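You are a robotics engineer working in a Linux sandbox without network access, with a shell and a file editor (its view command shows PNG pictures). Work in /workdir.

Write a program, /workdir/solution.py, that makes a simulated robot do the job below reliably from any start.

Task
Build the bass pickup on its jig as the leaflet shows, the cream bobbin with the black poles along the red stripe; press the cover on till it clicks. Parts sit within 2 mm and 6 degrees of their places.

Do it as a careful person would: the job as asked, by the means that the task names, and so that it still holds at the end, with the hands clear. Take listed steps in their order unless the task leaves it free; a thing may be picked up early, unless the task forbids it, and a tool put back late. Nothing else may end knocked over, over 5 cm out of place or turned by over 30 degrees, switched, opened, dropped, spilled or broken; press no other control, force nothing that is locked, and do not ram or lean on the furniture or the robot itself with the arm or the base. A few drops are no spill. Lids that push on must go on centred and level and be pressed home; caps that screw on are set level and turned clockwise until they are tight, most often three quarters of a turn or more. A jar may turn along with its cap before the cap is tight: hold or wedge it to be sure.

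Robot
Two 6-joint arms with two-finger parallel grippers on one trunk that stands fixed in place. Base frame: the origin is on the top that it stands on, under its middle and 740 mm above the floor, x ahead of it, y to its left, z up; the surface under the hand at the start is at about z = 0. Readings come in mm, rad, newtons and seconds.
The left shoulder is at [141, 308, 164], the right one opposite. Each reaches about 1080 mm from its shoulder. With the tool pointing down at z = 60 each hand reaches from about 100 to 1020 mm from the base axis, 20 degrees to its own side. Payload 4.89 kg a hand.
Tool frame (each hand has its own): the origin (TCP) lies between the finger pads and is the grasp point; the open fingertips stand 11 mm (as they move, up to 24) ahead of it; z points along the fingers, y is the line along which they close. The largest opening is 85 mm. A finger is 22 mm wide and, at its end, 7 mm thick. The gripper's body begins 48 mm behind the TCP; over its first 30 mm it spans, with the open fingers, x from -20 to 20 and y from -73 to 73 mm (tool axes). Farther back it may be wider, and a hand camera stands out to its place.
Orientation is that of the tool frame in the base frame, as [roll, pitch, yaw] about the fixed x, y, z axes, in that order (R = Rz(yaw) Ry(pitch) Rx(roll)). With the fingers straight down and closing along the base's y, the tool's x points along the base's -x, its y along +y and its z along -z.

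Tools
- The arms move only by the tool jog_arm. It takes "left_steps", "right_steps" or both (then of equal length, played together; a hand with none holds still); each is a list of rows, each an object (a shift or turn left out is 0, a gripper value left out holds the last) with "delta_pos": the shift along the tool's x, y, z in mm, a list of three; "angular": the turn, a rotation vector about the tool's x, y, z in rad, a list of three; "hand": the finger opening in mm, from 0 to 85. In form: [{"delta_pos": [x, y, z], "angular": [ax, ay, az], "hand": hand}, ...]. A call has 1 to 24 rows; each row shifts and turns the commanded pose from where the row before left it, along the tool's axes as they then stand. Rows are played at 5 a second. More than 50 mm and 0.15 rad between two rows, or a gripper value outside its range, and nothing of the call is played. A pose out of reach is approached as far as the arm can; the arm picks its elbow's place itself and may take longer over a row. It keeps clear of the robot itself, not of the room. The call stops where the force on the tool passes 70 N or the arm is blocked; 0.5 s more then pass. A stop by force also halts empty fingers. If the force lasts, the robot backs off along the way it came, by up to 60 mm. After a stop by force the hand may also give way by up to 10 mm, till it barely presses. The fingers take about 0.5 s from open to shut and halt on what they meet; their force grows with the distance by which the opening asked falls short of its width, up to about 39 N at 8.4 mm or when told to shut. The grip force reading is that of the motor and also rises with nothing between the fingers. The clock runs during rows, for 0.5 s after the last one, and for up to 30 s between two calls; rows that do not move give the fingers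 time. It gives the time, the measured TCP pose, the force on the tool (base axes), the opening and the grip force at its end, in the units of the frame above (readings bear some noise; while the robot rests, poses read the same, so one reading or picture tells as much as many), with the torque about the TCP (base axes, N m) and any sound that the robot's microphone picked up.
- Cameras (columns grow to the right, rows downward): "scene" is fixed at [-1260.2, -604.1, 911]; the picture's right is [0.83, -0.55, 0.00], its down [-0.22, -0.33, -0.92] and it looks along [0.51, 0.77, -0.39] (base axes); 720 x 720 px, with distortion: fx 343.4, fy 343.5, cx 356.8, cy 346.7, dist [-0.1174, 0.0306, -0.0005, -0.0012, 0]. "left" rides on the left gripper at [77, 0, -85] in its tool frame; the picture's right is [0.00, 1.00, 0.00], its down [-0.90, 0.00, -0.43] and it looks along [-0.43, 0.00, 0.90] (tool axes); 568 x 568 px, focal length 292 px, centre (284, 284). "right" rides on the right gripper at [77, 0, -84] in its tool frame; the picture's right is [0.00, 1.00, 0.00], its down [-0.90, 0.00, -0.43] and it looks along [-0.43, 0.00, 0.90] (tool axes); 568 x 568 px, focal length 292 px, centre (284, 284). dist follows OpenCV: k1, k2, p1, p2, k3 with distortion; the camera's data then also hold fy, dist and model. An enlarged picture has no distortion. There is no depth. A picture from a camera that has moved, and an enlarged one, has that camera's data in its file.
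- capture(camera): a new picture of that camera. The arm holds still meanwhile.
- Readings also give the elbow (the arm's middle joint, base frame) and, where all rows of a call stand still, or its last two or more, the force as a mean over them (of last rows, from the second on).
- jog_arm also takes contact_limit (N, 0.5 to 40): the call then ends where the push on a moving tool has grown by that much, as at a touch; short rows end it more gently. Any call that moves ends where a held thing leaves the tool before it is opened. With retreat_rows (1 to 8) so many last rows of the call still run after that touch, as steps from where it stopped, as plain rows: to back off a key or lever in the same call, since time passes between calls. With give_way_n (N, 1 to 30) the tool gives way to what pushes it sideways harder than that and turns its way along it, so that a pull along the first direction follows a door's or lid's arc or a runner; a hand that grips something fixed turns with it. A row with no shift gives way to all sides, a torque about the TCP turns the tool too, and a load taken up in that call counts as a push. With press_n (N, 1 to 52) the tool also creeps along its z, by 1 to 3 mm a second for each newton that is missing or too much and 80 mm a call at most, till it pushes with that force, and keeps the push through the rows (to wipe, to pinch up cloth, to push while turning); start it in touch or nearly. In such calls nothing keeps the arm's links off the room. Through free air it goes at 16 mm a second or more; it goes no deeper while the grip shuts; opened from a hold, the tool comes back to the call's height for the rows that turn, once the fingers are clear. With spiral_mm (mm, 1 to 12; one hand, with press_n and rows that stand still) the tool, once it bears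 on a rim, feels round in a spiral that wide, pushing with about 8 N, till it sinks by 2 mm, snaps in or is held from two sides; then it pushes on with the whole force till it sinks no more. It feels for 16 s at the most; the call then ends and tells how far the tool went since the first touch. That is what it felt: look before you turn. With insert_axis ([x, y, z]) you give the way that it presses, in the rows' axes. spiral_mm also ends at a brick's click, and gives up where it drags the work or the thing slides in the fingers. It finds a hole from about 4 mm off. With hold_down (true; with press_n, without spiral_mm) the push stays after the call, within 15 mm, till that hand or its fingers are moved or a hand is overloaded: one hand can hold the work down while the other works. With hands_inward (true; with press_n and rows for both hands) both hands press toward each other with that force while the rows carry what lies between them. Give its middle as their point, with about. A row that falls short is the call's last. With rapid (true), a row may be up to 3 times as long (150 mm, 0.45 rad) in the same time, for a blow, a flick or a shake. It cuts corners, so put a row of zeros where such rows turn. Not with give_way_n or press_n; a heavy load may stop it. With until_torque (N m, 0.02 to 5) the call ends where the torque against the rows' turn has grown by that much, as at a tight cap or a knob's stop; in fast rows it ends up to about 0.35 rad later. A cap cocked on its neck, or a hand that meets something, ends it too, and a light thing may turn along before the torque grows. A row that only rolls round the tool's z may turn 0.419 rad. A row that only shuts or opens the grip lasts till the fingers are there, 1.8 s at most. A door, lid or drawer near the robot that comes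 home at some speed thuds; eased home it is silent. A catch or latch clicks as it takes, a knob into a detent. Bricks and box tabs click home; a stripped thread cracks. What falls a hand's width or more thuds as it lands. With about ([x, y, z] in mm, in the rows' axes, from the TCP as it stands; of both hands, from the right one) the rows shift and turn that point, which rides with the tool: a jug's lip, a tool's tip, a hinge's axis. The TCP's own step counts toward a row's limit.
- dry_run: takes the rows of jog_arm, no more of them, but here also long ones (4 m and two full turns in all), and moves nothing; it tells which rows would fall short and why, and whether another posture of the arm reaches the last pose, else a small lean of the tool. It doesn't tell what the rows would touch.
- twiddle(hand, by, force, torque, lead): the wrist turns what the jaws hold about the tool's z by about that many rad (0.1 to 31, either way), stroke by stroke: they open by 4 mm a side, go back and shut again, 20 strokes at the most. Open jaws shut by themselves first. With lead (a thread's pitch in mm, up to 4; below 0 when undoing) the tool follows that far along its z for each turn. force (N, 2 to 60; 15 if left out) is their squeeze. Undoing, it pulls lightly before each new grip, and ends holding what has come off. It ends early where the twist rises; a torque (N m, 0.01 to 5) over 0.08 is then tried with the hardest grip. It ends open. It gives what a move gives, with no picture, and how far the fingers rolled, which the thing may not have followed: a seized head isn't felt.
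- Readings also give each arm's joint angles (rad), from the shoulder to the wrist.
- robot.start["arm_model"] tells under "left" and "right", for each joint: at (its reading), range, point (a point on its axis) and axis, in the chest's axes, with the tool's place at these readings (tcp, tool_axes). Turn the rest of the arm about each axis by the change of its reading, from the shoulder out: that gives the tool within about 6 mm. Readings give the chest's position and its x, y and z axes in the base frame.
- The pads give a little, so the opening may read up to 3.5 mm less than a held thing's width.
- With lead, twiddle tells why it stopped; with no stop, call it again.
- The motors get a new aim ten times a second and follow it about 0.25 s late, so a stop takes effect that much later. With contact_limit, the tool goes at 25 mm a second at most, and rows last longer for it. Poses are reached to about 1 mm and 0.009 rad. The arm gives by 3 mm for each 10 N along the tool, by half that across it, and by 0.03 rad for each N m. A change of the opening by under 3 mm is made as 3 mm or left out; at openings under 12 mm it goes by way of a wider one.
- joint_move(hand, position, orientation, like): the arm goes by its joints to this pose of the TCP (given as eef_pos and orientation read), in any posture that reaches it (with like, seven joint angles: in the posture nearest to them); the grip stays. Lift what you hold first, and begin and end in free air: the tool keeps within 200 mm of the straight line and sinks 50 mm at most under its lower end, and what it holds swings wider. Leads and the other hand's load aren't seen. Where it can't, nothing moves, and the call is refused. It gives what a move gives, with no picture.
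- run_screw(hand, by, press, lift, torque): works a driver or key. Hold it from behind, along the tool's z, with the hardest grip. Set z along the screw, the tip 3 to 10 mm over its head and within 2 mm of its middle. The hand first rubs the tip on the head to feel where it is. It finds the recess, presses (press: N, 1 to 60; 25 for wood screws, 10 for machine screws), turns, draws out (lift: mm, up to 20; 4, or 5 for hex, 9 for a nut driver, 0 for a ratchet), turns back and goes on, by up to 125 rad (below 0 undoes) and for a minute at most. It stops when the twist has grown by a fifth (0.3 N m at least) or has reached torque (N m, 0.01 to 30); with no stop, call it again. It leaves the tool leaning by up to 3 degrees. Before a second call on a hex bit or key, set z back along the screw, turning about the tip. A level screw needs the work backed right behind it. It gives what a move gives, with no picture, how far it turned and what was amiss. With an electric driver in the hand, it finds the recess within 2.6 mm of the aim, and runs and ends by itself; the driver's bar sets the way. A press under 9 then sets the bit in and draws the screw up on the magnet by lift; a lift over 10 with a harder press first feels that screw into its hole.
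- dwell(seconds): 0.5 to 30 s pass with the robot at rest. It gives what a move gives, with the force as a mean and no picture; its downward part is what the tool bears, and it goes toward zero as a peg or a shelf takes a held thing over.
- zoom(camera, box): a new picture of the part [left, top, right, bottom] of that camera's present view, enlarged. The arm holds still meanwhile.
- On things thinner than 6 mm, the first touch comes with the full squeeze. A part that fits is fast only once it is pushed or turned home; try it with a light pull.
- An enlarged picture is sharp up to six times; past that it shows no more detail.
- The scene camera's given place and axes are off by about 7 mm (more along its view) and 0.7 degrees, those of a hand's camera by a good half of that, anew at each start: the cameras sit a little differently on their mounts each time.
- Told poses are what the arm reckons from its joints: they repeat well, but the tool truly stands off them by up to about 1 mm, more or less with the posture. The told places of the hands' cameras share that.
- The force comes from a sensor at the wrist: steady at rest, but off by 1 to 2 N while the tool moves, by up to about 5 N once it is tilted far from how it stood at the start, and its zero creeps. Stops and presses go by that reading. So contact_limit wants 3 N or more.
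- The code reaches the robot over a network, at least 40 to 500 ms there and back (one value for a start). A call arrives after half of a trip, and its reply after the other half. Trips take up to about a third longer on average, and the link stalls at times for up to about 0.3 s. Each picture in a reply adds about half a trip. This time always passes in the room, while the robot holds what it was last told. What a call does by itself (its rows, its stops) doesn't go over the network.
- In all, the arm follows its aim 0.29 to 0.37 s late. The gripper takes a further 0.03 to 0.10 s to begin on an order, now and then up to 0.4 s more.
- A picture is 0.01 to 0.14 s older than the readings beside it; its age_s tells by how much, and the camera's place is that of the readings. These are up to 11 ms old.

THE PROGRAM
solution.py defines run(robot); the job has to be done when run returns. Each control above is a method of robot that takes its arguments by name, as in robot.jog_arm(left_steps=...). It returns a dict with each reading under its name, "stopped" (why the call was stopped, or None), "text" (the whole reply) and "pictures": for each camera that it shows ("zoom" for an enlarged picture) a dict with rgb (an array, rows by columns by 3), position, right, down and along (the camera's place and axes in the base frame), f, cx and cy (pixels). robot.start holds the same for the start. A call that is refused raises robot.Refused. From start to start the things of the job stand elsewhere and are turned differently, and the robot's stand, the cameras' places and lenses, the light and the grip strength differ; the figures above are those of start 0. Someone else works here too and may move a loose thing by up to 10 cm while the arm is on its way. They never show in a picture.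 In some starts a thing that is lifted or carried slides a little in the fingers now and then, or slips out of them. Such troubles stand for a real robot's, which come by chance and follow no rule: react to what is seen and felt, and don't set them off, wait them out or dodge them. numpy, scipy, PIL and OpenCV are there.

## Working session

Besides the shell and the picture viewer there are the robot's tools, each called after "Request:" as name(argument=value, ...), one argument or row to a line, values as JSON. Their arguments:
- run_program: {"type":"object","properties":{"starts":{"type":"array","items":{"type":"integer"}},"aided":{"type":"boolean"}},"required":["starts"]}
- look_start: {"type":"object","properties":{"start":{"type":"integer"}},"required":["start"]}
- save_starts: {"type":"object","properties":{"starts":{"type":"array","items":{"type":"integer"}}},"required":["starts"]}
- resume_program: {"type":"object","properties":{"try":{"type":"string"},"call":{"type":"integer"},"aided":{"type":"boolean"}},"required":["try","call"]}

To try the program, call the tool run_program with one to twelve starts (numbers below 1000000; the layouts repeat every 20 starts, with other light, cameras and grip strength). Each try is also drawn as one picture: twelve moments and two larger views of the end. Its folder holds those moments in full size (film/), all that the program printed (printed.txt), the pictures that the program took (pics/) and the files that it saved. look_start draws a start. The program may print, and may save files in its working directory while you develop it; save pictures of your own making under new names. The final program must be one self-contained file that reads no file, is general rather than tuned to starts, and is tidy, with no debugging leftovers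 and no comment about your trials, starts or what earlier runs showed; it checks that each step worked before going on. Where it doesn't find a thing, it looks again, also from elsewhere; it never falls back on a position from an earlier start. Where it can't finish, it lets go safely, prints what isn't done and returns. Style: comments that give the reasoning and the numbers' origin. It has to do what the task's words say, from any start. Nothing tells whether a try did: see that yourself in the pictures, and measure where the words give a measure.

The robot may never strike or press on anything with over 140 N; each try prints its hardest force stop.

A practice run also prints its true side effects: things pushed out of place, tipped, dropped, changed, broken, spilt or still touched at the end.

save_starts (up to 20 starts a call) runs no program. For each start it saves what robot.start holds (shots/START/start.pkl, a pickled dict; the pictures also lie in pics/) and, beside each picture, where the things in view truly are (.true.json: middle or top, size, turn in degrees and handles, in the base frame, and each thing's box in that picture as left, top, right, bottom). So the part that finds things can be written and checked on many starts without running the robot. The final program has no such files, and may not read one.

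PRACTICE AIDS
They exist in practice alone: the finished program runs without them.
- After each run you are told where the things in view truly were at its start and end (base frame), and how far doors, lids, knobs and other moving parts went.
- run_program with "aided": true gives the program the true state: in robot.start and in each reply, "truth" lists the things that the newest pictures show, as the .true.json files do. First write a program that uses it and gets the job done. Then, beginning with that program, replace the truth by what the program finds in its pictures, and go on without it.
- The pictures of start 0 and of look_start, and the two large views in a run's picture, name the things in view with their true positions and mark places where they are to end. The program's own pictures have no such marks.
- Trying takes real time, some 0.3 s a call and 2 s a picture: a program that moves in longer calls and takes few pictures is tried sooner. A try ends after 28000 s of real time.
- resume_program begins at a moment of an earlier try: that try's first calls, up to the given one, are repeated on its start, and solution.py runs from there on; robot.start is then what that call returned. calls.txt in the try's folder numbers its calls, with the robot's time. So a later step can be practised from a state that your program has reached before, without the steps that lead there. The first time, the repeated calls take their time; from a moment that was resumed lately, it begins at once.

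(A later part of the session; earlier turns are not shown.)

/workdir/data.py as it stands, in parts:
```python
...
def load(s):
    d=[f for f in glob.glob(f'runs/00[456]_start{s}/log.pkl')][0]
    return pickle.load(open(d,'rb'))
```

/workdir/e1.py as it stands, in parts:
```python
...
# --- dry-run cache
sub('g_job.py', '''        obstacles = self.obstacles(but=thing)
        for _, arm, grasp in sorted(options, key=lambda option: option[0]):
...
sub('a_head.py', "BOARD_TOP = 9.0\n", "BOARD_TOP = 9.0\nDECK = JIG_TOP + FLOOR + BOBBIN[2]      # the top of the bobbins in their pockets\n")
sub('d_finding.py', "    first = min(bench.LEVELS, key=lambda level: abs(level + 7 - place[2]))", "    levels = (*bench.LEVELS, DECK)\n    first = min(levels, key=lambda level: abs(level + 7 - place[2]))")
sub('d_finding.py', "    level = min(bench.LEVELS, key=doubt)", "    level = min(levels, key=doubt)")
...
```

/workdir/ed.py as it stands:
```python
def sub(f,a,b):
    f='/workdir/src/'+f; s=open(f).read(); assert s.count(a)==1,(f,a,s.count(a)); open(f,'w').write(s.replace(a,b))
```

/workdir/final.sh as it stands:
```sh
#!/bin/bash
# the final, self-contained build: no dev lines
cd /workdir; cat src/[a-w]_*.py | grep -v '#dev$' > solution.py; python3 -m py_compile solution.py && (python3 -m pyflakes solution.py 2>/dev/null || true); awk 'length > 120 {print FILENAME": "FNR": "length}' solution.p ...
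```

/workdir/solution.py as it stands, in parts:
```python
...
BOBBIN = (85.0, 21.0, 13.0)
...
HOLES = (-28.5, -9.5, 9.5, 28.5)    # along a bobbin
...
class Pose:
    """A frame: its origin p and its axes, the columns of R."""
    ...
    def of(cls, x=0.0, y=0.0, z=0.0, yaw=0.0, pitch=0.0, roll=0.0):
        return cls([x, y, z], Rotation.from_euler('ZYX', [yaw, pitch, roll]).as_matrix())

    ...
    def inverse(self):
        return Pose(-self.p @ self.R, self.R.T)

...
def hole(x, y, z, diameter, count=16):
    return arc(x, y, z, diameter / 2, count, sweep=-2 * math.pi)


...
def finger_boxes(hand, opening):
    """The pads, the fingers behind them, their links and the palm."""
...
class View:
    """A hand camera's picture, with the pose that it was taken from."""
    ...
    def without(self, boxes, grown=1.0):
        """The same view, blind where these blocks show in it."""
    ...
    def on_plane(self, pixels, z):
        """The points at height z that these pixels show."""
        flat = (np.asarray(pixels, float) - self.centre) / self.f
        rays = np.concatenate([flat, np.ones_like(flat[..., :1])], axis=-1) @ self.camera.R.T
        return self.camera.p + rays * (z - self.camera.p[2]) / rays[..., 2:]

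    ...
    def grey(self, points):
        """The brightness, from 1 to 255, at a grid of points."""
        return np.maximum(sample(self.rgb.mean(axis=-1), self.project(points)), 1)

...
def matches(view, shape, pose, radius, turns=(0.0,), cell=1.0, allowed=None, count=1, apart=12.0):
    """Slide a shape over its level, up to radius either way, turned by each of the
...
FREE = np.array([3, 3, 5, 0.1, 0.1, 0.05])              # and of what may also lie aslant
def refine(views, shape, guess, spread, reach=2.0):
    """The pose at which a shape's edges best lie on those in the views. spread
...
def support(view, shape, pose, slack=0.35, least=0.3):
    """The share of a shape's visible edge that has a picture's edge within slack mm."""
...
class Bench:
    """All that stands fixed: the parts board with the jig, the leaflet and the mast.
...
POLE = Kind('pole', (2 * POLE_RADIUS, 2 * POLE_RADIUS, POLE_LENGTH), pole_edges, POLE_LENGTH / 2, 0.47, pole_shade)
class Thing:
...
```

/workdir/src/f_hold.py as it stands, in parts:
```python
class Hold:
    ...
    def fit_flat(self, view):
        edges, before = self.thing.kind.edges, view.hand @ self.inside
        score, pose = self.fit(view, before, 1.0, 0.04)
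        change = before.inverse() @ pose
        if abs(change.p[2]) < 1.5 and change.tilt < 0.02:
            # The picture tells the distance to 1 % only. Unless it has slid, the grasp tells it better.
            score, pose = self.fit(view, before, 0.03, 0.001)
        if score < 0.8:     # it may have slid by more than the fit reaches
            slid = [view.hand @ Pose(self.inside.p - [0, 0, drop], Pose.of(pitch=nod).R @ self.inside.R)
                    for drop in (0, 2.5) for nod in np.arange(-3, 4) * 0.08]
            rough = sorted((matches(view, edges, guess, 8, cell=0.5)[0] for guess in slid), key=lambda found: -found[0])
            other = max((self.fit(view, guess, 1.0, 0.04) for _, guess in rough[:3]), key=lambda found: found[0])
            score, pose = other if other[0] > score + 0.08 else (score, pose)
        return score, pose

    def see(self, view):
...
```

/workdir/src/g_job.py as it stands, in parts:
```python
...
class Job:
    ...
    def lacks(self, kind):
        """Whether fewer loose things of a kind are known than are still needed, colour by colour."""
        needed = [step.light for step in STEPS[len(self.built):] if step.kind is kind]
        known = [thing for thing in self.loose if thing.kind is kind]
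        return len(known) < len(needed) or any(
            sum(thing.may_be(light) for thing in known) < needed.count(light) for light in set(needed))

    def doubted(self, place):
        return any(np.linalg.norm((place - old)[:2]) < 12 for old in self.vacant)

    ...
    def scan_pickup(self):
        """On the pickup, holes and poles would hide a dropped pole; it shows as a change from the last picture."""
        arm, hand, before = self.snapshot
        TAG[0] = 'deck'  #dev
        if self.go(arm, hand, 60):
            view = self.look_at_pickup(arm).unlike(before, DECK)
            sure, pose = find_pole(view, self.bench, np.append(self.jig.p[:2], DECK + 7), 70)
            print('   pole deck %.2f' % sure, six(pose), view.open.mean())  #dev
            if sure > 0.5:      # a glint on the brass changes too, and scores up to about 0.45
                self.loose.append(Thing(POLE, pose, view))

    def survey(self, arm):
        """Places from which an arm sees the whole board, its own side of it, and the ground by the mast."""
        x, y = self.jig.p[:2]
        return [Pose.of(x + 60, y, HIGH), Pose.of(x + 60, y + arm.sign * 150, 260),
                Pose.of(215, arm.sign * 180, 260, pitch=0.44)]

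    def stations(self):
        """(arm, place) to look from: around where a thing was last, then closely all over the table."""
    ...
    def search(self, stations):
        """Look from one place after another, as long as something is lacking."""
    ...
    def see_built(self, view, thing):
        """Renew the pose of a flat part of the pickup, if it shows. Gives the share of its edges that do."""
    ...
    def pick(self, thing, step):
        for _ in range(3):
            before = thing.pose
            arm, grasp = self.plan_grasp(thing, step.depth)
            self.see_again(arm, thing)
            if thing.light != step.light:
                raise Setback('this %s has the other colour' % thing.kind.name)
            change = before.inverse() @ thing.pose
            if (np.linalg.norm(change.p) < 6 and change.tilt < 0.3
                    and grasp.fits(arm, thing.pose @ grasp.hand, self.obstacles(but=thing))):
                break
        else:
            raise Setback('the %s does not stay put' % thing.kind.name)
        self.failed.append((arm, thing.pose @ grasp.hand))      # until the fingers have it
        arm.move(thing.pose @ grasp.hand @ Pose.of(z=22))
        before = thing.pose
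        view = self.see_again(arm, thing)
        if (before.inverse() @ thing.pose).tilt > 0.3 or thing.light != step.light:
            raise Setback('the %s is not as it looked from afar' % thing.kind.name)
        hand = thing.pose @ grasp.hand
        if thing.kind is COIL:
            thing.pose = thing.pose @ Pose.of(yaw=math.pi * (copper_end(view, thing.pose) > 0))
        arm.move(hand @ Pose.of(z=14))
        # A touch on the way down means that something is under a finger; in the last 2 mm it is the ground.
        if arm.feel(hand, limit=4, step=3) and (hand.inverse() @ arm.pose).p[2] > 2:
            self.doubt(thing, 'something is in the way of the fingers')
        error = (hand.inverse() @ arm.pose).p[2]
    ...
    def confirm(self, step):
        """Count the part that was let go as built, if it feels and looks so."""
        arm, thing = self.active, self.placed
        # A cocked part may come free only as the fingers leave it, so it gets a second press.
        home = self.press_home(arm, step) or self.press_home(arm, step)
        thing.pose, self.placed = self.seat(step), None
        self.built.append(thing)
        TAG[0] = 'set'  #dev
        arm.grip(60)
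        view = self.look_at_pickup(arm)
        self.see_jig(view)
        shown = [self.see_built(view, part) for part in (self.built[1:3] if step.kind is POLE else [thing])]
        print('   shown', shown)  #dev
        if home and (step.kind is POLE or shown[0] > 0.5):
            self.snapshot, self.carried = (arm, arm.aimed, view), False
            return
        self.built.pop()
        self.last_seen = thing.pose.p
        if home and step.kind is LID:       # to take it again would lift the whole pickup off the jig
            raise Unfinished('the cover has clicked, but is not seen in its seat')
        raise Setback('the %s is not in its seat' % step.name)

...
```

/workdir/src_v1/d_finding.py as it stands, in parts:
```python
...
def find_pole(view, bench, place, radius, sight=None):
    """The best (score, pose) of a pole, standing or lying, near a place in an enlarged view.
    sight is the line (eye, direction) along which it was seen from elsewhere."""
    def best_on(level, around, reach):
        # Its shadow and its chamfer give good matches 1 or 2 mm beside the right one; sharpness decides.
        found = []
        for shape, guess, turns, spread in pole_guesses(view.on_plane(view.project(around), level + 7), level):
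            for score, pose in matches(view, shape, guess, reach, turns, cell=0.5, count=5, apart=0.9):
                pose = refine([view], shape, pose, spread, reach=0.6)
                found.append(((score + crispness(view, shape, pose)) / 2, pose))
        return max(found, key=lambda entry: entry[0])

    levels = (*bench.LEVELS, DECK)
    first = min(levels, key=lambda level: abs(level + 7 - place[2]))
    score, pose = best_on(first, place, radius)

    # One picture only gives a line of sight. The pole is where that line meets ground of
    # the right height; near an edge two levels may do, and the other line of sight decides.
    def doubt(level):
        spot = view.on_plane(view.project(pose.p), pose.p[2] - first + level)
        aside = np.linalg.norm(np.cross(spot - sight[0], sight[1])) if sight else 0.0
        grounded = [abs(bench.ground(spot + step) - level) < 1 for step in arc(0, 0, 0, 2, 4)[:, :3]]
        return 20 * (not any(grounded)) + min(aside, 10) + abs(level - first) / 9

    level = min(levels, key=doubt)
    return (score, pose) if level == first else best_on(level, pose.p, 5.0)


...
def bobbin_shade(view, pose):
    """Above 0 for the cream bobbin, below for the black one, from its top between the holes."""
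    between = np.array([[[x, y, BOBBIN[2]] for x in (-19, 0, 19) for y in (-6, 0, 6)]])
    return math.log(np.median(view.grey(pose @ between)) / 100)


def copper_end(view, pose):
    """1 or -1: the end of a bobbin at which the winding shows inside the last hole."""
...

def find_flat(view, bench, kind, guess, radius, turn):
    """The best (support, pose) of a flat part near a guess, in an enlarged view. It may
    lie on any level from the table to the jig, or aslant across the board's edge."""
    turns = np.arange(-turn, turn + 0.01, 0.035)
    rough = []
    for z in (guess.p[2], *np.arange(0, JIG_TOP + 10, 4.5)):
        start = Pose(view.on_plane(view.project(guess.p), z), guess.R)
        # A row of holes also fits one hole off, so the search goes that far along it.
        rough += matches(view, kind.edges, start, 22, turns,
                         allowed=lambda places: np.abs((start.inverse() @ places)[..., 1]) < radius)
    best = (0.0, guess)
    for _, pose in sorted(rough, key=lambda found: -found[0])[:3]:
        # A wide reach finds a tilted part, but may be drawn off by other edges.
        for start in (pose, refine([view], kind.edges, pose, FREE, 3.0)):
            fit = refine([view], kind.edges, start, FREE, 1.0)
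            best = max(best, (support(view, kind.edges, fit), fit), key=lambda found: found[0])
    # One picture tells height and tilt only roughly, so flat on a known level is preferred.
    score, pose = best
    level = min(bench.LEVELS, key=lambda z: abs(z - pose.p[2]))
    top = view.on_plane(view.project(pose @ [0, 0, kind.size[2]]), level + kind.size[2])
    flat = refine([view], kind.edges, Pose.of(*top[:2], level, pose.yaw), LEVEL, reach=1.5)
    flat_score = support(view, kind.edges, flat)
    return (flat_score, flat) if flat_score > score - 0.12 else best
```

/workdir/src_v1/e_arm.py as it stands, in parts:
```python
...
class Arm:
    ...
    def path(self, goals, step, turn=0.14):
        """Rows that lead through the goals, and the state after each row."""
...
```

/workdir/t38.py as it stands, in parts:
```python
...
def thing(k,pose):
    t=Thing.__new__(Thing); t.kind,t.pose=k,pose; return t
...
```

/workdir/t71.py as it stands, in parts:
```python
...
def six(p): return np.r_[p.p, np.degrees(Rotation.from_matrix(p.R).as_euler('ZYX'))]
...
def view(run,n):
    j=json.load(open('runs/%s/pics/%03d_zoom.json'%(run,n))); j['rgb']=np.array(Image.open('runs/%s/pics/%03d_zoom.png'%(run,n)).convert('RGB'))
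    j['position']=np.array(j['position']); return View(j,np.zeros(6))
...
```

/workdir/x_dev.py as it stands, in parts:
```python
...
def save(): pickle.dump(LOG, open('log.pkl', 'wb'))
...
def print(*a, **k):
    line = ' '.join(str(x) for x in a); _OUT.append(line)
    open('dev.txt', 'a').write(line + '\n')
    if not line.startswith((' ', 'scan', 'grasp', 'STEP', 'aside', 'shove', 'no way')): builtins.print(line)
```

```bash
cd /workdir; cp -r src src_v3; cat > p1.py <<'EOF'
from ed import sub
# colour
sub('d_finding.py', '''    between = np.array([[[x, y, BOBBIN[2]] for x in (-19, 0, 19) for y in (-6, 0, 6)]])
    return math.log(np.median(view.grey(pose @ between)) / 100)
''', '''    between = np.array([[[x, y, BOBBIN[2]] for x in (-19, 0, 19) for y in (-6, 0, 6)]])
    # In even light the two lie either side of 100 of 255. A shadow darkens the ground as well, so the
    # limit goes halfway toward that; then the cream one is 1.2 times as bright or more, the black 0.85 or less.
    return math.log(np.median(view.grey(pose @ between)) / math.sqrt(100 * np.median(view.rgb.mean(axis=-1))))
''')
# holes
sub('d_finding.py', '''def find_flat(view, bench, kind, guess, radius, turn):
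''', '''def best_along(view, edges, score, pose):
    """A row of holes also fits by whole holes off, with up to 0.85 of its edges. Gives
    the best (support, pose) of a fit and its shifts; the true place always shows the most."""
    fits = [(score, pose)]
    for holes in (-3, -2, -1, 1, 2, 3) if score < 0.9 else ():
        fit = refine([view], edges, pose @ Pose.of(holes * (HOLES[1] - HOLES[0])), FREE, 1.5)
        fits.append((support(view, edges, fit), fit))
    return max(fits, key=lambda found: found[0])


def find_flat(view, bench, kind, guess, radius, turn):
''')
sub('d_finding.py', '''        # A row of holes also fits one hole off, so the search goes that far along it.
''', '''        # Along the row of holes the search goes as far as the next hole.
''')
sub('d_finding.py', '''    score, pose = best
    level = min(bench.LEVELS''', '''    score, pose = best_along(view, kind.edges, *best)
    level = min(bench.LEVELS''')
sub('d_finding.py', '''    return (flat_score, flat) if flat_score > score - 0.12 else best''',
 '''    return (flat_score, flat) if flat_score > score - 0.12 else (score, pose)''')
sub('f_hold.py', '''            score, pose = other if other[0] > score + 0.08 else (score, pose)
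        return score, pose
''', '''            score, pose = other if other[0] > score + 0.08 else (score, pose)
        return best_along(view, edges, score, pose)
''')
sub('g_job.py', '''        if (before.inverse() @ thing.pose).tilt > 0.3 or thing.light != step.light:
''', '''        change = before.inverse() @ thing.pose
        if np.linalg.norm(change.p) > 12 or change.tilt > 0.3 or thing.light != step.light:
''')
sub('g_job.py', '''        shown = [self.see_built(view, part) for part in (self.built[1:3] if step.kind is POLE else [thing])]
        print('   shown', shown)  #dev
        if home and (step.kind is POLE or shown[0] > 0.5):
''', '''        shown = [self.see_built(view, part) for part in (self.built[1:3] if step.kind is POLE else [thing])]
        print('   shown', shown)  #dev
        if home and (step.kind is POLE or (
                shown[0] > 0.5 and best_along(view, step.kind.edges, shown[0], thing.pose)[1] is thing.pose)):
''')
# a pole beside the pickup
sub('g_job.py', '''            if sure > 0.5:      # a glint on the brass changes too, and scores up to about 0.45
                self.loose.append(Thing(POLE, pose, view))
''', '''            if sure > 0.5:      # a glint on the brass changes too, and scores up to about 0.45
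                # One that stands just beside the jig can look as if it were on it. So where
                # a closer look has found nothing, it is believed only if it is nowhere else.
                if self.doubted(pose.p):
                    self.search(self.stations())
                if self.lacks(POLE):
                    self.loose.append(Thing(POLE, pose, view))
''')
EOF
python3 p1.py && ./final.sh && python3 lint.py; cat > t76.py <<'EOF'
from t71 import *
import solution as S, time
from multiprocessing import Pool
run='040_start500'
bench=S.Bench(S.Pose.of(0,0,29))
def V(n):
    j=json.load(open('runs/%s/pics/%03d_zoom.json'%(run,n))); j['rgb']=np.array(Image.open('runs/%s/pics/%03d_zoom.png'%(run,n)).convert('RGB'))
    j['position']=np.array(j['position']); return S.View(j,np.zeros(6))
v=V(123); mid=v.on_plane(np.array([284,284.]),17)
sc,pose=S.matches(v,S.BOBBIN_EDGES,S.Pose.of(*mid[:2],9),15,np.arange(36)*np.pi/36)[0]
sc,pose=S.find_flat(v,bench,S.COIL,pose,12,0.14); print(123,sc,six(pose))
v=V(126)
for f in (find_flat,S.find_flat):
    t=time.time(); s,p=f(v,bench,S.COIL,pose,12,0.14); print(126,s,six(p),(pose.inverse()@p).p,time.time()-t)
v=V(159); mid=v.on_plane(np.array([284,284.]),41)
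for sc,p in S.matches(v,S.BOBBIN_EDGES,S.Pose.of(*mid[:2],32),30,np.arange(72)*np.pi/72,count=3):
    p=S.refine([v],S.BOBBIN_EDGES,p,0.3*S.LEVEL,1.0); s=S.support(v,S.BOBBIN_EDGES,p); b=S.best_along(v,S.BOBBIN_EDGES,s,p)
    print(159,'%.2f'%s,six(p),'->','%.2f'%b[0],six(b[1]))
    for k in (-2,-1,1,2):
        q=S.refine([v],S.BOBBIN_EDGES,p@S.Pose.of(19*k),0.3*S.LEVEL,1.0); s=S.support(v,S.BOBBIN_EDGES,q); b=S.best_along(v,S.BOBBIN_EDGES,s,q)
        print('     ',k,'%.2f'%s,six(q),'->','%.2f'%b[0],six(b[1]))
    break
EOF
python3 t76.py
```

```text
1837 solution.py
unused def run
undefined set()
123 0.9769230769230769 [294.48  72.14   8.93  87.    -0.09   0.  ]Traceback (most recent call last):
  File "/workdir/t76.py", line 14, in <module>
    t=time.time(); s,p=f(v,bench,S.COIL,pose,12,0.14); print(126,s,six(p),(pose.inverse()@p).p,time.time()-t)
                                                                           ~~~~~~~~~~~~~~^~
  File "/workdir/solution.py", line 76, in __matmul__
    return self.p + np.asarray(other, float) @ self.R.T
                    ~~~~~~~~~~^^^^^^^^^^^^^^
TypeError: float() argument must be a string or a real number, not 'Pose'
```

```bash
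cd /workdir; sed -i 's/(pose.inverse()@p).p/pose.inverse()@p.p/; s/for f in (find_flat,S.find_flat)/for f in (S.find_flat,)/' t76.py; python3 t76.py
cat > t77.py <<'EOF'
# regression: the new find_flat on logged looks, from true and from shifted guesses
import pickle,numpy as np,cv2,time
import solution as S
from multiprocessing import Pool
from scipy.spatial.transform import Rotation
np.set_printoptions(precision=2,suppress=True,linewidth=170)
def unsix(s): return S.Pose(np.array(s[:3]),Rotation.from_euler('ZYX',np.radians(s[3:])).as_matrix())
def vw(r):
    p=dict(r['p']); p['rgb']=cv2.imdecode(p['rgb'],1); v=S.View(p,r['cal']['correction']); v.hand=v.told@S.Pose(*r['cal']['mount']).inverse()
    return v.without(S.finger_boxes(v.hand,p['opening']))
K={'bobbin':S.COIL,'cover':S.LID,'baseplate':S.BASEPLATE}
R=[r for r in pickle.load(open('flats.pkl','rb')) if r['tag']=='again' and r['score']>0.8][::8]
bench=S.Bench(S.Pose.of(0,0,29))
def one(i):
    r=R[i]; v=vw(r); pose=unsix(r['six']); rng=np.random.default_rng(i); out=[]
    for d in (0,rng.uniform(25,70)*rng.choice([-1,1])):
        s,p=S.find_flat(v,bench,K[r['kind']],pose@S.Pose.of(d,rng.uniform(-5,5)),12,0.14)
        out.append((d,s,np.linalg.norm(p.p-pose.p)))
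    return r['kind'],np.array(out)
if __name__=='__main__':
    with Pool() as P: O=P.map(one,range(len(R)))
    print(len(O))
    for k,o in O:
        if o[0,2]>0.5 or (o[1,2]>3 and o[1,1]>K[k].sure-0.07): print('BAD',k,o.ravel())
    for k in K: print(k,'refound',np.mean([o[1,2]<3 for kk,o in O if kk==k]))
EOF
time python3 t77.py
```

```text
123 0.9769230769230769 [294.48  72.14   8.93  87.    -0.09   0.  ]
126 0.9051724137931034 [280.08  11.36   8.94  86.73  -0.12  -0.01] [-61.45  11.21   0.1 ] 0.720759391784668
159 0.55 [191.83  85.35  32.    89.93   0.     0.  ] -> 0.88 [192.14 104.34  35.35  89.97  -6.2   -1.27]
      -2 0.48 [191.67  47.55  32.    89.96  -0.     0.  ] -> 0.78 [191.95  85.85  33.15  89.74  -7.36  -0.62]
      -1 0.58 [191.73  66.62  32.    89.83  -0.     0.  ] -> 0.78 [191.95  85.85  33.16  89.73  -7.37  -0.61]
      1 0.47 [191.89 104.21  32.    89.8   -0.    -0.  ] -> 0.78 [191.68  85.77  33.08  89.73  -6.17   0.61]
      2 0.35 [191.72 123.07  32.    90.39   0.    -0.  ] -> 0.70 [192.03 103.67  34.96  89.96  -4.4   -0.77]
75
BAD baseplate [ 0.    0.97  0.01 53.66  0.74  8.13]
BAD baseplate [ 0.    1.    0.01 48.03  0.66  9.51]
BAD baseplate [ 0.    0.95  0.01 49.22  0.64  8.11]
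BAD baseplate [ 0.    0.97  0.   32.23  0.7   7.35]
BAD baseplate [ 0.    0.97  0.   47.12  0.62  5.8 ]
BAD baseplate [  0.     0.96   0.   -56.4    0.7    5.03]
BAD baseplate [  0.     0.99   0.   -63.33   0.75   4.83]
BAD baseplate [ 0.    0.95  0.   27.25  0.66  3.39]
BAD baseplate [ 0.    0.97  0.01 35.61  0.58  8.46]
BAD baseplate [  0.     0.97   0.01 -65.64   0.67   5.08]
BAD baseplate [ 0.    0.86  0.01 32.21  0.57  8.86]
BAD baseplate [ 0.    0.96  0.   50.79  0.68  5.17]
BAD baseplate [  0.     0.98   0.   -52.71   0.74   5.57]
BAD baseplate [ 0.    0.96  0.01 38.91  0.59  8.29]
BAD baseplate [  0.     0.97   0.01 -39.59   0.66   9.37]
BAD bobbin [ 0.    0.96  0.   27.13  0.68  3.88]
BAD baseplate [  0.     0.98   0.   -66.57   0.48   5.95]
BAD baseplate [ 0.    0.99  0.   46.8   0.7  12.35]
BAD bobbin [ 0.    0.96  0.   47.17  0.65 42.26]
bobbin refound 0.9487179487179487
cover refound 0.8333333333333334
baseplate refound 0.3
real	0m50.054s
user	1m32.581s
sys	0m1.082s
```

```bash
cd /workdir; cat > p2.py <<'EOF'
from ed import sub
sub('d_finding.py', '''        # Along the row of holes the search goes as far as the next hole.
        rough += matches(view, kind.edges, start, 22, turns,''', '''        # Its long sides and holes still fit in part when it was pushed lengthwise, so the search goes far that way.
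        rough += matches(view, kind.edges, start, 70, turns,''')
EOF
python3 p2.py && ./final.sh && python3 lint.py; python3 t76.py | head -2; time python3 t77.py
```

```text
1837 solution.py
unused def run
undefined set()
123 0.9769230769230769 [294.48  72.14   8.93  87.    -0.09   0.  ]
126 0.9051724137931034 [280.08  11.36   8.94  86.72  -0.12  -0.01] [-61.45  11.21   0.1 ] 0.6607425212860107
75
bobbin refound 1.0
cover refound 1.0
baseplate refound 1.0
real	0m57.986s
user	1m49.330s
sys	0m1.001s
```

Request:
run_program(
  starts=[500,509,522],
)

```text
start 500: the program ran to its end; ended at 1827 s after 1817 calls; force stops 0; side effects: none; picture: runs/041_start500/film.png
truly, at the start (base frame, mm): brass baseplate middle [310.0, 225.0, 22.0], turned -90.0 degrees; cream wound bobbin middle [290.0, 70.0, 16.0], turned -93.0 degrees; black pole piece middle [246.0, 329.0, 9.0], turned -68.0 degrees; black pole piece middle [290.0, 317.0, 9.0], turned 93.0 degrees; black wound bobbin middle [340.0, 70.0, 16.0], turned -87.0 degrees; silver pole piece middle [286.0, -228.0, 9.0], turned -149.0 degrees; silver pole piece middle [326.0, -207.0, 9.0], turned -51.0 degrees; pickup cover middle [317.0, -132.0, 14.0], turned -21.0 degrees; leaflet middle [493.0, 65.0, 133.0], turned -91.0 degrees; board wiper middle [750.0, 0.0, 75.0], turned -10.0 degrees; blue parts board middle [235.0, 70.0, 9.0], turned -90.0 degrees; pickup jig middle [205.0, 70.0, 23.0], turned -90.0 degrees; drum tension gauge middle [760.0, 260.0, 112.0], turned -90.0 degrees
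truly, at the end (base frame, mm): brass baseplate middle [205.0, 70.0, 34.0], turned -90.0 degrees; cream wound bobbin middle [193.0, 70.0, 39.0], turned -90.0 degrees; black pole piece middle [41.0, 100.0, 9.0], turned -1.0 degrees; black pole piece middle [246.0, 329.0, 9.0], turned -68.0 degrees; black pole piece middle [94.0, 90.0, 18.0], turned 8.0 degrees; black pole piece middle [290.0, 317.0, 9.0], turned 93.0 degrees; black wound bobbin middle [217.0, 70.0, 39.0], turned -90.0 degrees; silver pole piece middle [217.0, 80.0, 41.0], turned -157.0 degrees; silver pole piece middle [217.0, 61.0, 41.0], turned -80.0 degrees; silver pole piece middle [217.0, 99.0, 41.0], turned 58.0 degrees; silver pole piece middle [417.0, -170.0, 9.0], turned -50.0 degrees; pickup cover middle [317.0, -132.0, 14.0], turned -21.0 degrees
the pole is no longer where it was; trying again
the pole is no longer where it was; trying again
the pole is no longer where it was; trying again
there is no room to take the pole; trying again
the pole is no longer where it was; trying again
this pole has the other colour; trying again
this pole has the other colour; trying again
there is no room to take the pole; trying again
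this pole has the other colour; trying again
this pole has the other colour; trying again
this pole has the other colour; trying again
the pole is no longer where it was; trying again
there is no room to take the pole; trying again
this pole has the other colour; trying again
Stopped: this pole has the other colour
Not done: silver pole, black pole, black pole, black pole, black pole, cover

start 509: the program ran to its end; ended at 703 s after 446 calls; force stops 0; side effects: none; picture: runs/041_start509/film.png
truly, at the start (base frame, mm): brass baseplate middle [410.0, 225.0, 22.0], turned -90.0 degrees; cream wound bobbin middle [390.0, 70.0, 16.0], turned -93.0 degrees; black pole piece middle [365.0, 197.0, 18.0], turned 160.0 degrees; black pole piece middle [407.0, 326.0, 9.0], turned 19.0 degrees; black wound bobbin middle [446.0, 22.0, 16.0], turned -100.0 degrees; silver pole piece middle [330.0, 269.0, 18.0], turned 174.0 degrees; pickup cover middle [440.0, -138.0, 14.0], turned 8.0 degrees; leaflet middle [609.0, 62.0, 133.0], turned -91.0 degrees; board wiper middle [850.0, 0.0, 75.0], turned -10.0 degrees; blue parts board middle [335.0, 70.0, 9.0], turned -90.0 degrees; pickup jig middle [305.0, 70.0, 23.0], turned -90.0 degrees; drum key middle [829.0, 399.0, 66.0], turned -70.0 degrees
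truly, at the end (base frame, mm): brass baseplate middle [306.0, 70.0, 34.0], turned -90.0 degrees; cream wound bobbin middle [294.0, 70.0, 39.0], turned -90.0 degrees; black pole piece middle [294.0, 61.0, 41.0], turned 77.0 degrees; black pole piece middle [294.0, 80.0, 41.0], turned 95.0 degrees; black pole piece middle [294.0, 99.0, 41.0], turned 34.0 degrees; black pole piece middle [294.0, 42.0, 41.0], turned -76.0 degrees; black wound bobbin middle [318.0, 70.0, 39.0], turned -90.0 degrees; silver pole piece middle [318.0, 80.0, 41.0], turned -159.0 degrees; silver pole piece middle [318.0, 42.0, 41.0], turned 82.0 degrees; silver pole piece middle [317.0, 60.0, 41.0], turned 57.0 degrees; silver pole piece middle [318.0, 99.0, 41.0], turned -158.0 degrees; pickup cover middle [306.0, 70.0, 43.0], turned -90.0 degrees
stopped in row 5 (left hand): the held thing left the tool; the commanded pose is now the measured one; trying again
stopped in row 7 (left hand): the held thing left the tool; the commanded pose is now the measured one; trying again
The pickup is built.

start 522: the program ran to its end; ended at 667 s after 532 calls; force stops 0; side effects: none; picture: runs/041_start522/film.png
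truly, at the start (base frame, mm): brass baseplate middle [360.0, 175.0, 22.0], turned -90.0 degrees; cream wound bobbin middle [340.0, 20.0, 16.0], turned -93.0 degrees; black wound bobbin middle [390.0, 20.0, 16.0], turned -87.0 degrees; pickup cover middle [347.0, -174.0, 14.0], turned -18.0 degrees; leaflet middle [550.0, 24.0, 133.0], turned -90.0 degrees; drum key middle [779.0, 349.0, 66.0], turned -70.0 degrees; blue parts board middle [285.0, 20.0, 9.0], turned -90.0 degrees; drum tension gauge middle [810.0, 210.0, 112.0], turned -90.0 degrees; pickup jig middle [255.0, 20.0, 23.0], turned -90.0 degrees; glockenspiel middle [840.0, 650.0, 80.0], turned -90.0 degrees
truly, at the end (base frame, mm): brass baseplate middle [256.0, 20.0, 34.0], turned -90.0 degrees; cream wound bobbin middle [244.0, 20.0, 39.0], turned -90.0 degrees; black pole piece middle [244.0, 29.0, 41.0], turned -79.0 degrees; black pole piece middle [244.0, 10.0, 41.0], turned 116.0 degrees; black pole piece middle [244.0, -9.0, 41.0], turned -43.0 degrees; black pole piece middle [244.0, 48.0, 41.0], turned 165.0 degrees; black wound bobbin middle [267.0, 20.0, 39.0], turned -90.0 degrees; silver pole piece middle [267.0, -9.0, 41.0], turned -10.0 degrees; silver pole piece middle [268.0, 48.0, 41.0], turned -104.0 degrees; silver pole piece middle [267.0, 29.0, 41.0], turned 78.0 degrees; silver pole piece middle [267.0, 10.0, 41.0], turned 133.0 degrees; pickup cover middle [256.0, 20.0, 43.0], turned -90.0 degrees
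The pickup is built.
```

```bash
cd /workdir; ls runs/041_start500/pics/*.png | wc -l; ls -la --time-style=full-iso runs/041_start5*/printed.txt; ls runs/041_start500/pics/*.png | sed 's/.*\///' | tr '\n' ' ' | cut -c1-3000; python3 - <<'EOF'
import json,glob
f=sorted(glob.glob('/workdir/runs/041_start500/*')); print(f)
EOF
```

```text
1063
-rw-r--r-- 1 agent agent 776 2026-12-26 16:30:18.052653027 +0000 runs/041_start500/printed.txt
-rw-r--r-- 1 agent agent 255 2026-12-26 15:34:55.474155310 +0000 runs/041_start509/printed.txt
-rw-r--r-- 1 agent agent  21 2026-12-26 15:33:06.276633316 +0000 runs/041_start522/printed.txt
000_left.png 000_right.png 000_scene.png 006_left.png 009_zoom.png 011_zoom.png 014_zoom.png 016_zoom.png 019_zoom.png 026_left.png 027_zoom.png 029_zoom.png 030_zoom.png 031_zoom.png 035_zoom.png 036_zoom.png 037_zoom.png 038_zoom.png 039_zoom.png 040_zoom.png 042_zoom.png 045_zoom.png 046_zoom.png 048_zoom.png 049_zoom.png 050_zoom.png 051_zoom.png 058_right.png 060_zoom.png 063_zoom.png 065_zoom.png 068_zoom.png 070_zoom.png 080_zoom.png 081_zoom.png 082_zoom.png 084_zoom.png 085_zoom.png 094_zoom.png 096_zoom.png 1000_zoom.png 1005_zoom.png 1006_zoom.png 1007_zoom.png 1008_zoom.png 1009_zoom.png 1010_zoom.png 1011_zoom.png 1012_zoom.png 1013_zoom.png 1016_zoom.png 1017_zoom.png 1018_zoom.png 1021_zoom.png 1022_zoom.png 1023_zoom.png 1024_zoom.png 1025_zoom.png 1026_zoom.png 1027_zoom.png 1031_zoom.png 1032_zoom.png 1033_zoom.png 1039_zoom.png 1040_zoom.png 1041_zoom.png 1042_zoom.png 1043_zoom.png 1046_zoom.png 1047_zoom.png 1048_zoom.png 1049_zoom.png 1050_zoom.png 1051_zoom.png 1052_zoom.png 1053_zoom.png 1054_zoom.png 1059_zoom.png 105_zoom.png 1060_zoom.png 1061_zoom.png 1062_zoom.png 1065_zoom.png 1066_zoom.png 1067_zoom.png 1068_zoom.png 1069_zoom.png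 1070_zoom.png 1071_zoom.png 1072_zoom.png 1073_zoom.png 107_zoom.png 1081_zoom.png 1084_zoom.png 1085_zoom.png 1086_zoom.png 1087_zoom.png 1088_zoom.png 1091_zoom.png 1092_zoom.png 1093_zoom.png 1096_zoom.png 1097_zoom.png 1098_zoom.png 1099_zoom.png 1100_zoom.png 1101_zoom.png 1102_zoom.png 1105_zoom.png 1106_zoom.png 1107_zoom.png 1108_zoom.png 1109_zoom.png 1112_zoom.png 1113_zoom.png 1114_zoom.png 1117_zoom.png 1118_zoom.png 1119_zoom.png 1120_zoom.png 1121_zoom.png 1122_zoom.png 1123_zoom.png 1124_zoom.png 1125_zoom.png 1126_zoom.png 1127_zoom.png 1131_zoom.png 1132_zoom.png 1133_zoom.png 1134_zoom.png 1135_zoom.png 1138_zoom.png 1139_zoom.png 1140_zoom.png 1141_zoom.png 1142_zoom.png 1143_zoom.png 1144_zoom.png 1147_zoom.png 1148_zoom.png 1149_zoom.png 1150_zoom.png 1151_zoom.png 1156_zoom.png 1157_zoom.png 1158_zoom.png 1159_zoom.png 1160_zoom.png 1161_zoom.png 1162_zoom.png 1163_zoom.png 1164_zoom.png 1165_zoom.png 1168_zoom.png 1169_zoom.png 1170_zoom.png 1171_zoom.png 1172_zoom.png 1173_zoom.png 1176_zoom.png 1177_zoom.png 1178_zoom.png 1179_zoom.png 1180_zoom.png 1181_zoom.png 1184_zoom.png 1185_zoom.png 1186_zoom.png 1193_zoom.png 1194_zoom.png 1195_zoom.png 1196_zoom.png 1197_zoom.png 1198_zoom.png 1201_zoom.png 1202_zoom.png 1203_zoom.png 1204_zoom.png 1205_zoom.png 1206_zoom.png 1207_zoom.png 1208_zoom.png 1209_zoom.png 1210_zoom.png 1215_zoom.png 1216_zoom.png 1217_zoom.png 121_zoom.png 1220_zoom.png 1221_zoom.png 1222_zoom.png 1223_zoom.png 1224_zoom.png 1225_zoom.png 1226_zoom.png 1227_zoom.png 1234_zoom.png 1237_zoom.png 1238_zoom.png 1240_zoom.png 1241_zoom.png 1242_zoom.png 1243_zoom.png 1244_zoom.png 1247_zoom.png 1248_zoom.png 1249_zoom.png 1250_zoom.png 1253_zoom.png 1254_zoom.png 1255_zoom.png 1256_zoom.png 1257_zoom.png 1258_zoom.png 1259_zoom.png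 125_zoom.png 126
['/workdir/runs/041_start500/calls.txt', '/workdir/runs/041_start500/film', '/workdir/runs/041_start500/film.png', '/workdir/runs/041_start500/pics', '/workdir/runs/041_start500/printed.txt', '/workdir/runs/041_start500/solution.py']
```

View /workdir/runs/041_start500/film.png

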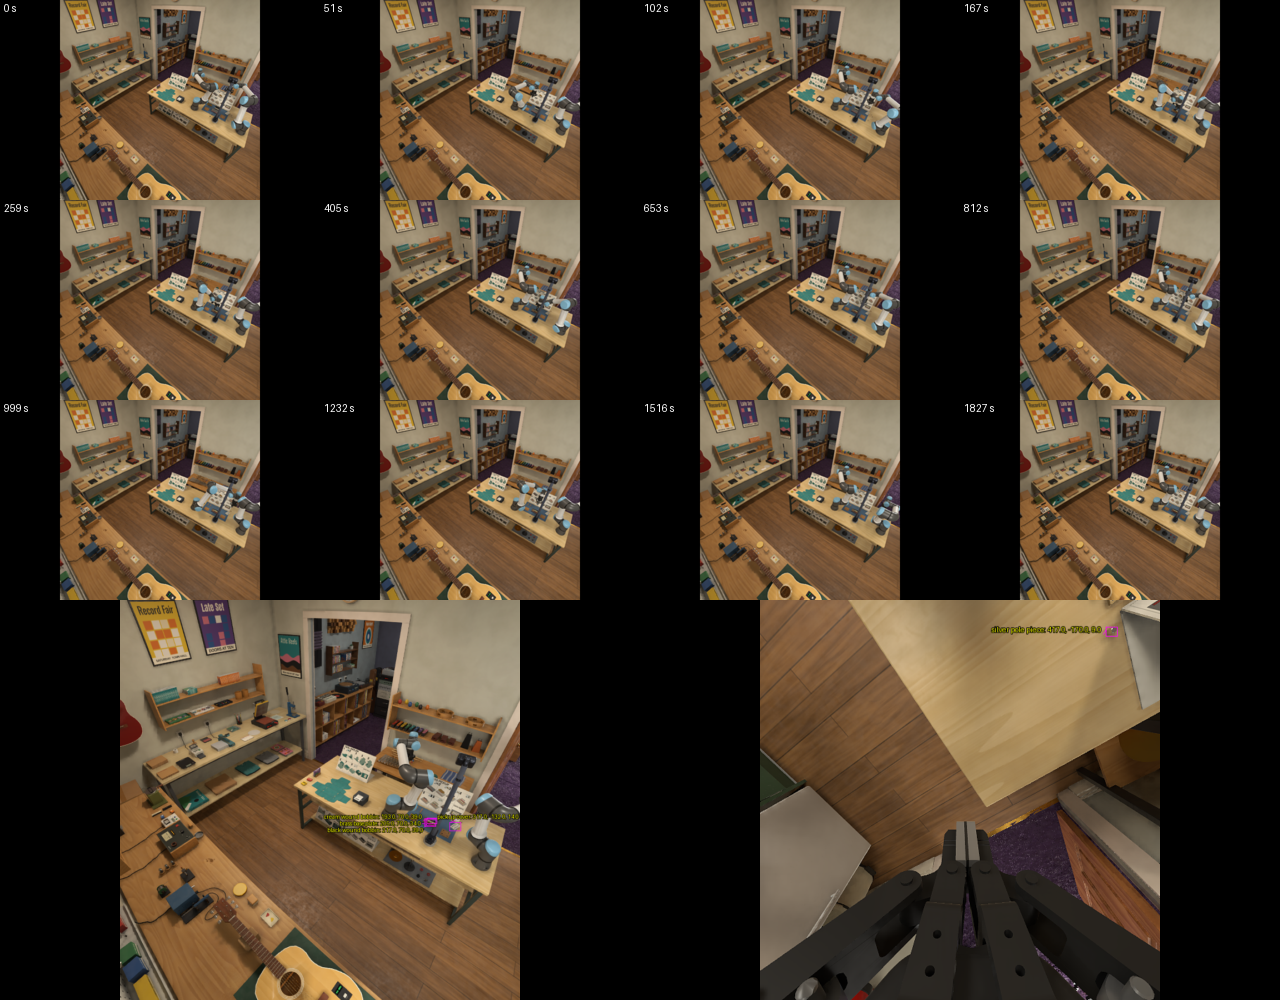

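```bash
cd /workdir; cat > t78.py <<'EOF'
import glob,json,os,numpy as np
from PIL import Image,ImageDraw
P=np.array([417,-170,9.]); rows=[]
for f in glob.glob('runs/041_start500/pics/*_zoom.json'):
    j=json.load(open(f)); d=P-np.array(j['position']); z=d@j['along']
    u,v=j['cx']+j['f']*(d@j['right'])/z,j['cy']+j['f']*(d@j['down'])/z
    if z>0 and 20<u<548 and 20<v<548: rows.append((int(os.path.basename(f).split('_')[0]),u,v,j['f']/z,np.round(j['position'])))
rows.sort(key=lambda r:r[0]); print(len(rows)); print([(r[0],round(r[3],1)) for r in rows])
pick=rows[:6]+sorted(rows,key=lambda r:-r[3])[:6]
m=Image.new('RGB',(4*470,3*470))
for i,r in enumerate(pick):
    im=Image.open('runs/041_start500/pics/%03d_zoom.png'%r[0]).convert('RGB'); d=ImageDraw.Draw(im); d.ellipse((r[1]-40,r[2]-40,r[1]+40,r[2]+40),outline=(255,0,255)); d.text((4,4),'%d %s'%(r[0],r[4]),fill=(255,0,255))
    m.paste(im.resize((470,470)),(i%4*470,i//4*470))
m.save('m1.png')
EOF
python3 t78.py; cat src/f_grasps.py; python3 - <<'EOF'
import json,glob
for s in (0,1,2,3):
    for f in glob.glob('/workdir/shots/%d/pics/*left*.true.json'%s)[:1]:
        j=json.load(open(f)); T=j['things'] if isinstance(j,dict) else j
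        for t in T:
            if 'leaflet' in t['name'] or 'jig' in t['name']: print(s,t)
EOF
```

```text
32
[(270, np.float64(1.7)), (276, np.float64(1.8)), (283, np.float64(2.1)), (290, np.float64(2.0)), (307, np.float64(1.7)), (312, np.float64(5.9)), (410, np.float64(2.0)), (426, np.float64(1.7)), (432, np.float64(6.0)), (583, np.float64(2.0)), (597, np.float64(1.7)), (603, np.float64(6.0)), (664, np.float64(2.0)), (679, np.float64(1.7)), (686, np.float64(6.0)), (853, np.float64(2.0)), (870, np.float64(1.7)), (876, np.float64(6.0)), (1021, np.float64(1.7)), (1026, np.float64(5.9)), (1176, np.float64(1.7)), (1181, np.float64(5.9)), (1331, np.float64(1.7)), (1335, np.float64(6.0)), (1486, np.float64(1.7)), (1490, np.float64(5.9)), (1568, np.float64(2.0)), (1584, np.float64(1.7)), (1590, np.float64(6.0)), (1741, np.float64(1.9)), (1756, np.float64(1.7)), (1761, np.float64(6.0))]


# ------------------------------------------------------------------ grasps

HOVER = 60.0        # from this far back the hand looks at what it is going to take


def hand_points(opening):
    """Points all over the gripper, in its frame, and the room that each should have."""
    hand, points, room = Pose.of(), [], []
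    # The pads go right down beside things; farther up the model is rougher.
    parts = [(box, (0.7, 2.0, 3.0, 5.0)[i % 4], (3, 5, 10, 14)[i % 4])
             for i, box in enumerate(finger_boxes(hand, opening))]
    parts += [(box, 6.0, 20) for box in (*round_block(hand, 42, 72, 260),         # body and wrist
                                         Box(hand, (-98, -20, 64), (-40, 20, 125)))]    # camera and its stalk
    for box, needed, spacing in parts:
        points.append(box.lattice(np.ceil(2 * box.half / spacing).astype(int) + 1))
        room.append(np.full(len(points[-1]), needed))
    return np.vstack(points), np.concatenate(room)


def has_room(arm, hands, opening, obstacles):
    """Whether the gripper and the wrist are clear of the obstacles at all these poses of the hand."""
    points, room = hand_points(opening)
    points = np.vstack([np.vstack([hand @ points, arm.wrist(hand)]) for hand in hands])
    room = np.tile(np.append(room, [70.0] * 3), len(hands))
    for box in obstacles:
        low = points[:, 2] - room < box.top
        if (box.distance(points[low]) < room[low]).any():
            return False
    return True


class Grasp:
    """A way to take a thing: the hand's pose in its frame, and how wide to open.
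    The cost says how much less it is liked than the plainest one."""

    def __init__(self, tips, width, gap, cost):
        self.hand = tips @ Pose.of(z=fingertip(width))
        self.width, self.opening, self.cost = width, width + 2 * gap, cost

    def fits(self, arm, hand, obstacles):
        """Whether the open hand has room to come down to this pose, and to shut there."""
        return (has_room(arm, [hand @ Pose.of(z=z) for z in (0, 25, HOVER)], self.opening, obstacles)
                and has_room(arm, [hand], self.width, obstacles))


STEEP = math.radians(65)    # at this pitch the gripper's body still clears the ground by 13 mm
TURNS = np.arange(16) * math.pi / 8
LEANS = (0, 0.26, -0.26, 0.44, -0.44, 0.6, -0.6)
ASIDES = (0, -6, 6, -8.5, 8.5)      # along the pads; with the last they clear a wall that a pole touches by 2 mm


def flat_grasps(kind, depth, gap):
    for along, deep, yaw in itertools.product(range(-32, 33, 8), {depth, SHALLOW}, (0, math.pi)):
        yield Grasp(Pose.of(along, 0, kind.top - deep, yaw), kind.size[1], gap, abs(along) / 4 + 3 * (depth - deep))


def standing_grasps(depth, gap):
    # Near the mast or its own foot the hand has to lean. The pole is then taken
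    # near the pads' lower corner, which leaves as much of it free as upright.
    for lean in LEANS:
        for yaw in TURNS:
            for deep in (depth, depth - 1.5):
                tips = Pose.of(z=POLE.top - deep + 1.5 * abs(lean), yaw=yaw, pitch=lean)
                for aside in [-6 * np.sign(lean)] if lean else ASIDES:
                    yield Grasp(tips @ Pose.of(x=aside), 2 * POLE_RADIUS, gap,
                                abs(aside) + (4 + 10 * abs(lean)) * (lean != 0) + 2 * (depth - deep))


def steep_grasps(pose, gap):
    """A lying pole is taken by one end in the pads' lower corner, with the hand nearly flat.
    A quarter turn later it stands, and its foot is 2.7 mm lower than the other corner."""
    for axis in (pose.R[:, 2], -pose.R[:, 2]):
        level = pose.inverse() @ Pose.of(*pose.p, math.atan2(axis[1], axis[0]))
        corner = level @ Pose.of(POLE.top - 5, 0, 1.1 - POLE_RADIUS, pitch=STEEP)
        yield Grasp(corner @ Pose.of(x=-11), 2 * POLE_RADIUS, gap, 0)


def lying_grasps(pose, gap):
    """From above: good for carrying it to where there is more room. Beside a wall the fingers have to close
    along that wall, however the pole lies; it then turns between them, or is held by two corners."""
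    axis = pose.R[:, 2]
    for skew in TURNS:
        level = pose.inverse() @ Pose.of(*pose.p, math.atan2(axis[1], axis[0]) + skew)
        across, along = abs(math.cos(skew)), abs(math.sin(skew))
        for lean in LEANS:
            # A leaning pad has its lower corner at the pole. Any pad may keep a little aside from a wall.
            way = np.sign(lean)
            for aside in (way, 2.3 * way) if lean else ASIDES:
                tips = level @ Pose.of(aside, 0, 1.2 - POLE_RADIUS, pitch=lean) @ Pose.of(x=-11 * way)
                yield Grasp(tips, 2 * POLE_RADIUS * across + POLE_LENGTH * along, gap,
                            15 + 4 * along + 6 * (across * along > 0.1) + 15 * abs(lean) + abs(aside) / 4)
        if across < 0.1:    # its flat ends can be held by their upper half, over the heads of seated poles
            yield Grasp(level @ Pose.of(z=0.4), POLE_LENGTH, gap, 24)


def grasps_of(thing, pose, depth):
    """All grasps worth trying on a thing at this pose."""
    for gap, tight in ((5.0, 0), (3.0, 2)):
        if thing.kind is not POLE:
            grasps = flat_grasps(thing.kind, depth, gap)
        elif pose.tilt < 0.8:
            grasps = standing_grasps(depth, gap)
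        else:
            grasps = [*steep_grasps(pose, gap), *lying_grasps(pose, gap)]
        for grasp in grasps:
            grasp.cost += tight
            yield grasp
0 {'name': 'leaflet', 'centre': [493.0, 65.0, 133.0], 'size': [420.0, 193.0, 265.0], 'yaw': -91.0, 'tilt': 0, 'foot_top_z': [0.0, 265.0], 'box': [0, 212, 131, 389]}
0 {'name': 'pickup jig', 'centre': [205.0, 70.0, 23.0], 'size': [140.0, 80.0, 28.0], 'yaw': -90.0, 'tilt': 0, 'foot_top_z': [9.0, 37.0]}
1 {'name': 'leaflet', 'centre': [563.0, 9.0, 133.0], 'size': [420.0, 193.0, 265.0], 'yaw': -91.0, 'tilt': 0, 'foot_top_z': [0.0, 265.0], 'box': [0, 289, 16, 325]}
1 {'name': 'pickup jig', 'centre': [255.0, 20.0, 23.0], 'size': [140.0, 80.0, 28.0], 'yaw': -90.0, 'tilt': 0, 'foot_top_z': [9.0, 37.0]}
1 {'name': 'leaflet', 'centre': [494.0, 1005.0, 133.0], 'size': [420.0, 193.0, 265.0], 'yaw': -90.0, 'tilt': 0, 'foot_top_z': [0.0, 265.0], 'box': [406, 123, 568, 345]}
2 {'name': 'leaflet', 'centre': [550.0, 24.0, 133.0], 'size': [420.0, 193.0, 265.0], 'yaw': -90.0, 'tilt': 0, 'foot_top_z': [0.0, 265.0], 'box': [0, 139, 78, 299]}
2 {'name': 'pickup jig', 'centre': [255.0, 20.0, 23.0], 'size': [140.0, 80.0, 28.0], 'yaw': -90.0, 'tilt': 0, 'foot_top_z': [9.0, 37.0]}
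3 {'name': 'leaflet', 'centre': [508.0, 79.0, 133.0], 'size': [420.0, 193.0, 265.0], 'yaw': -89.0, 'tilt': 0, 'foot_top_z': [0.0, 265.0], 'box': [0, 83, 158, 259]}
```

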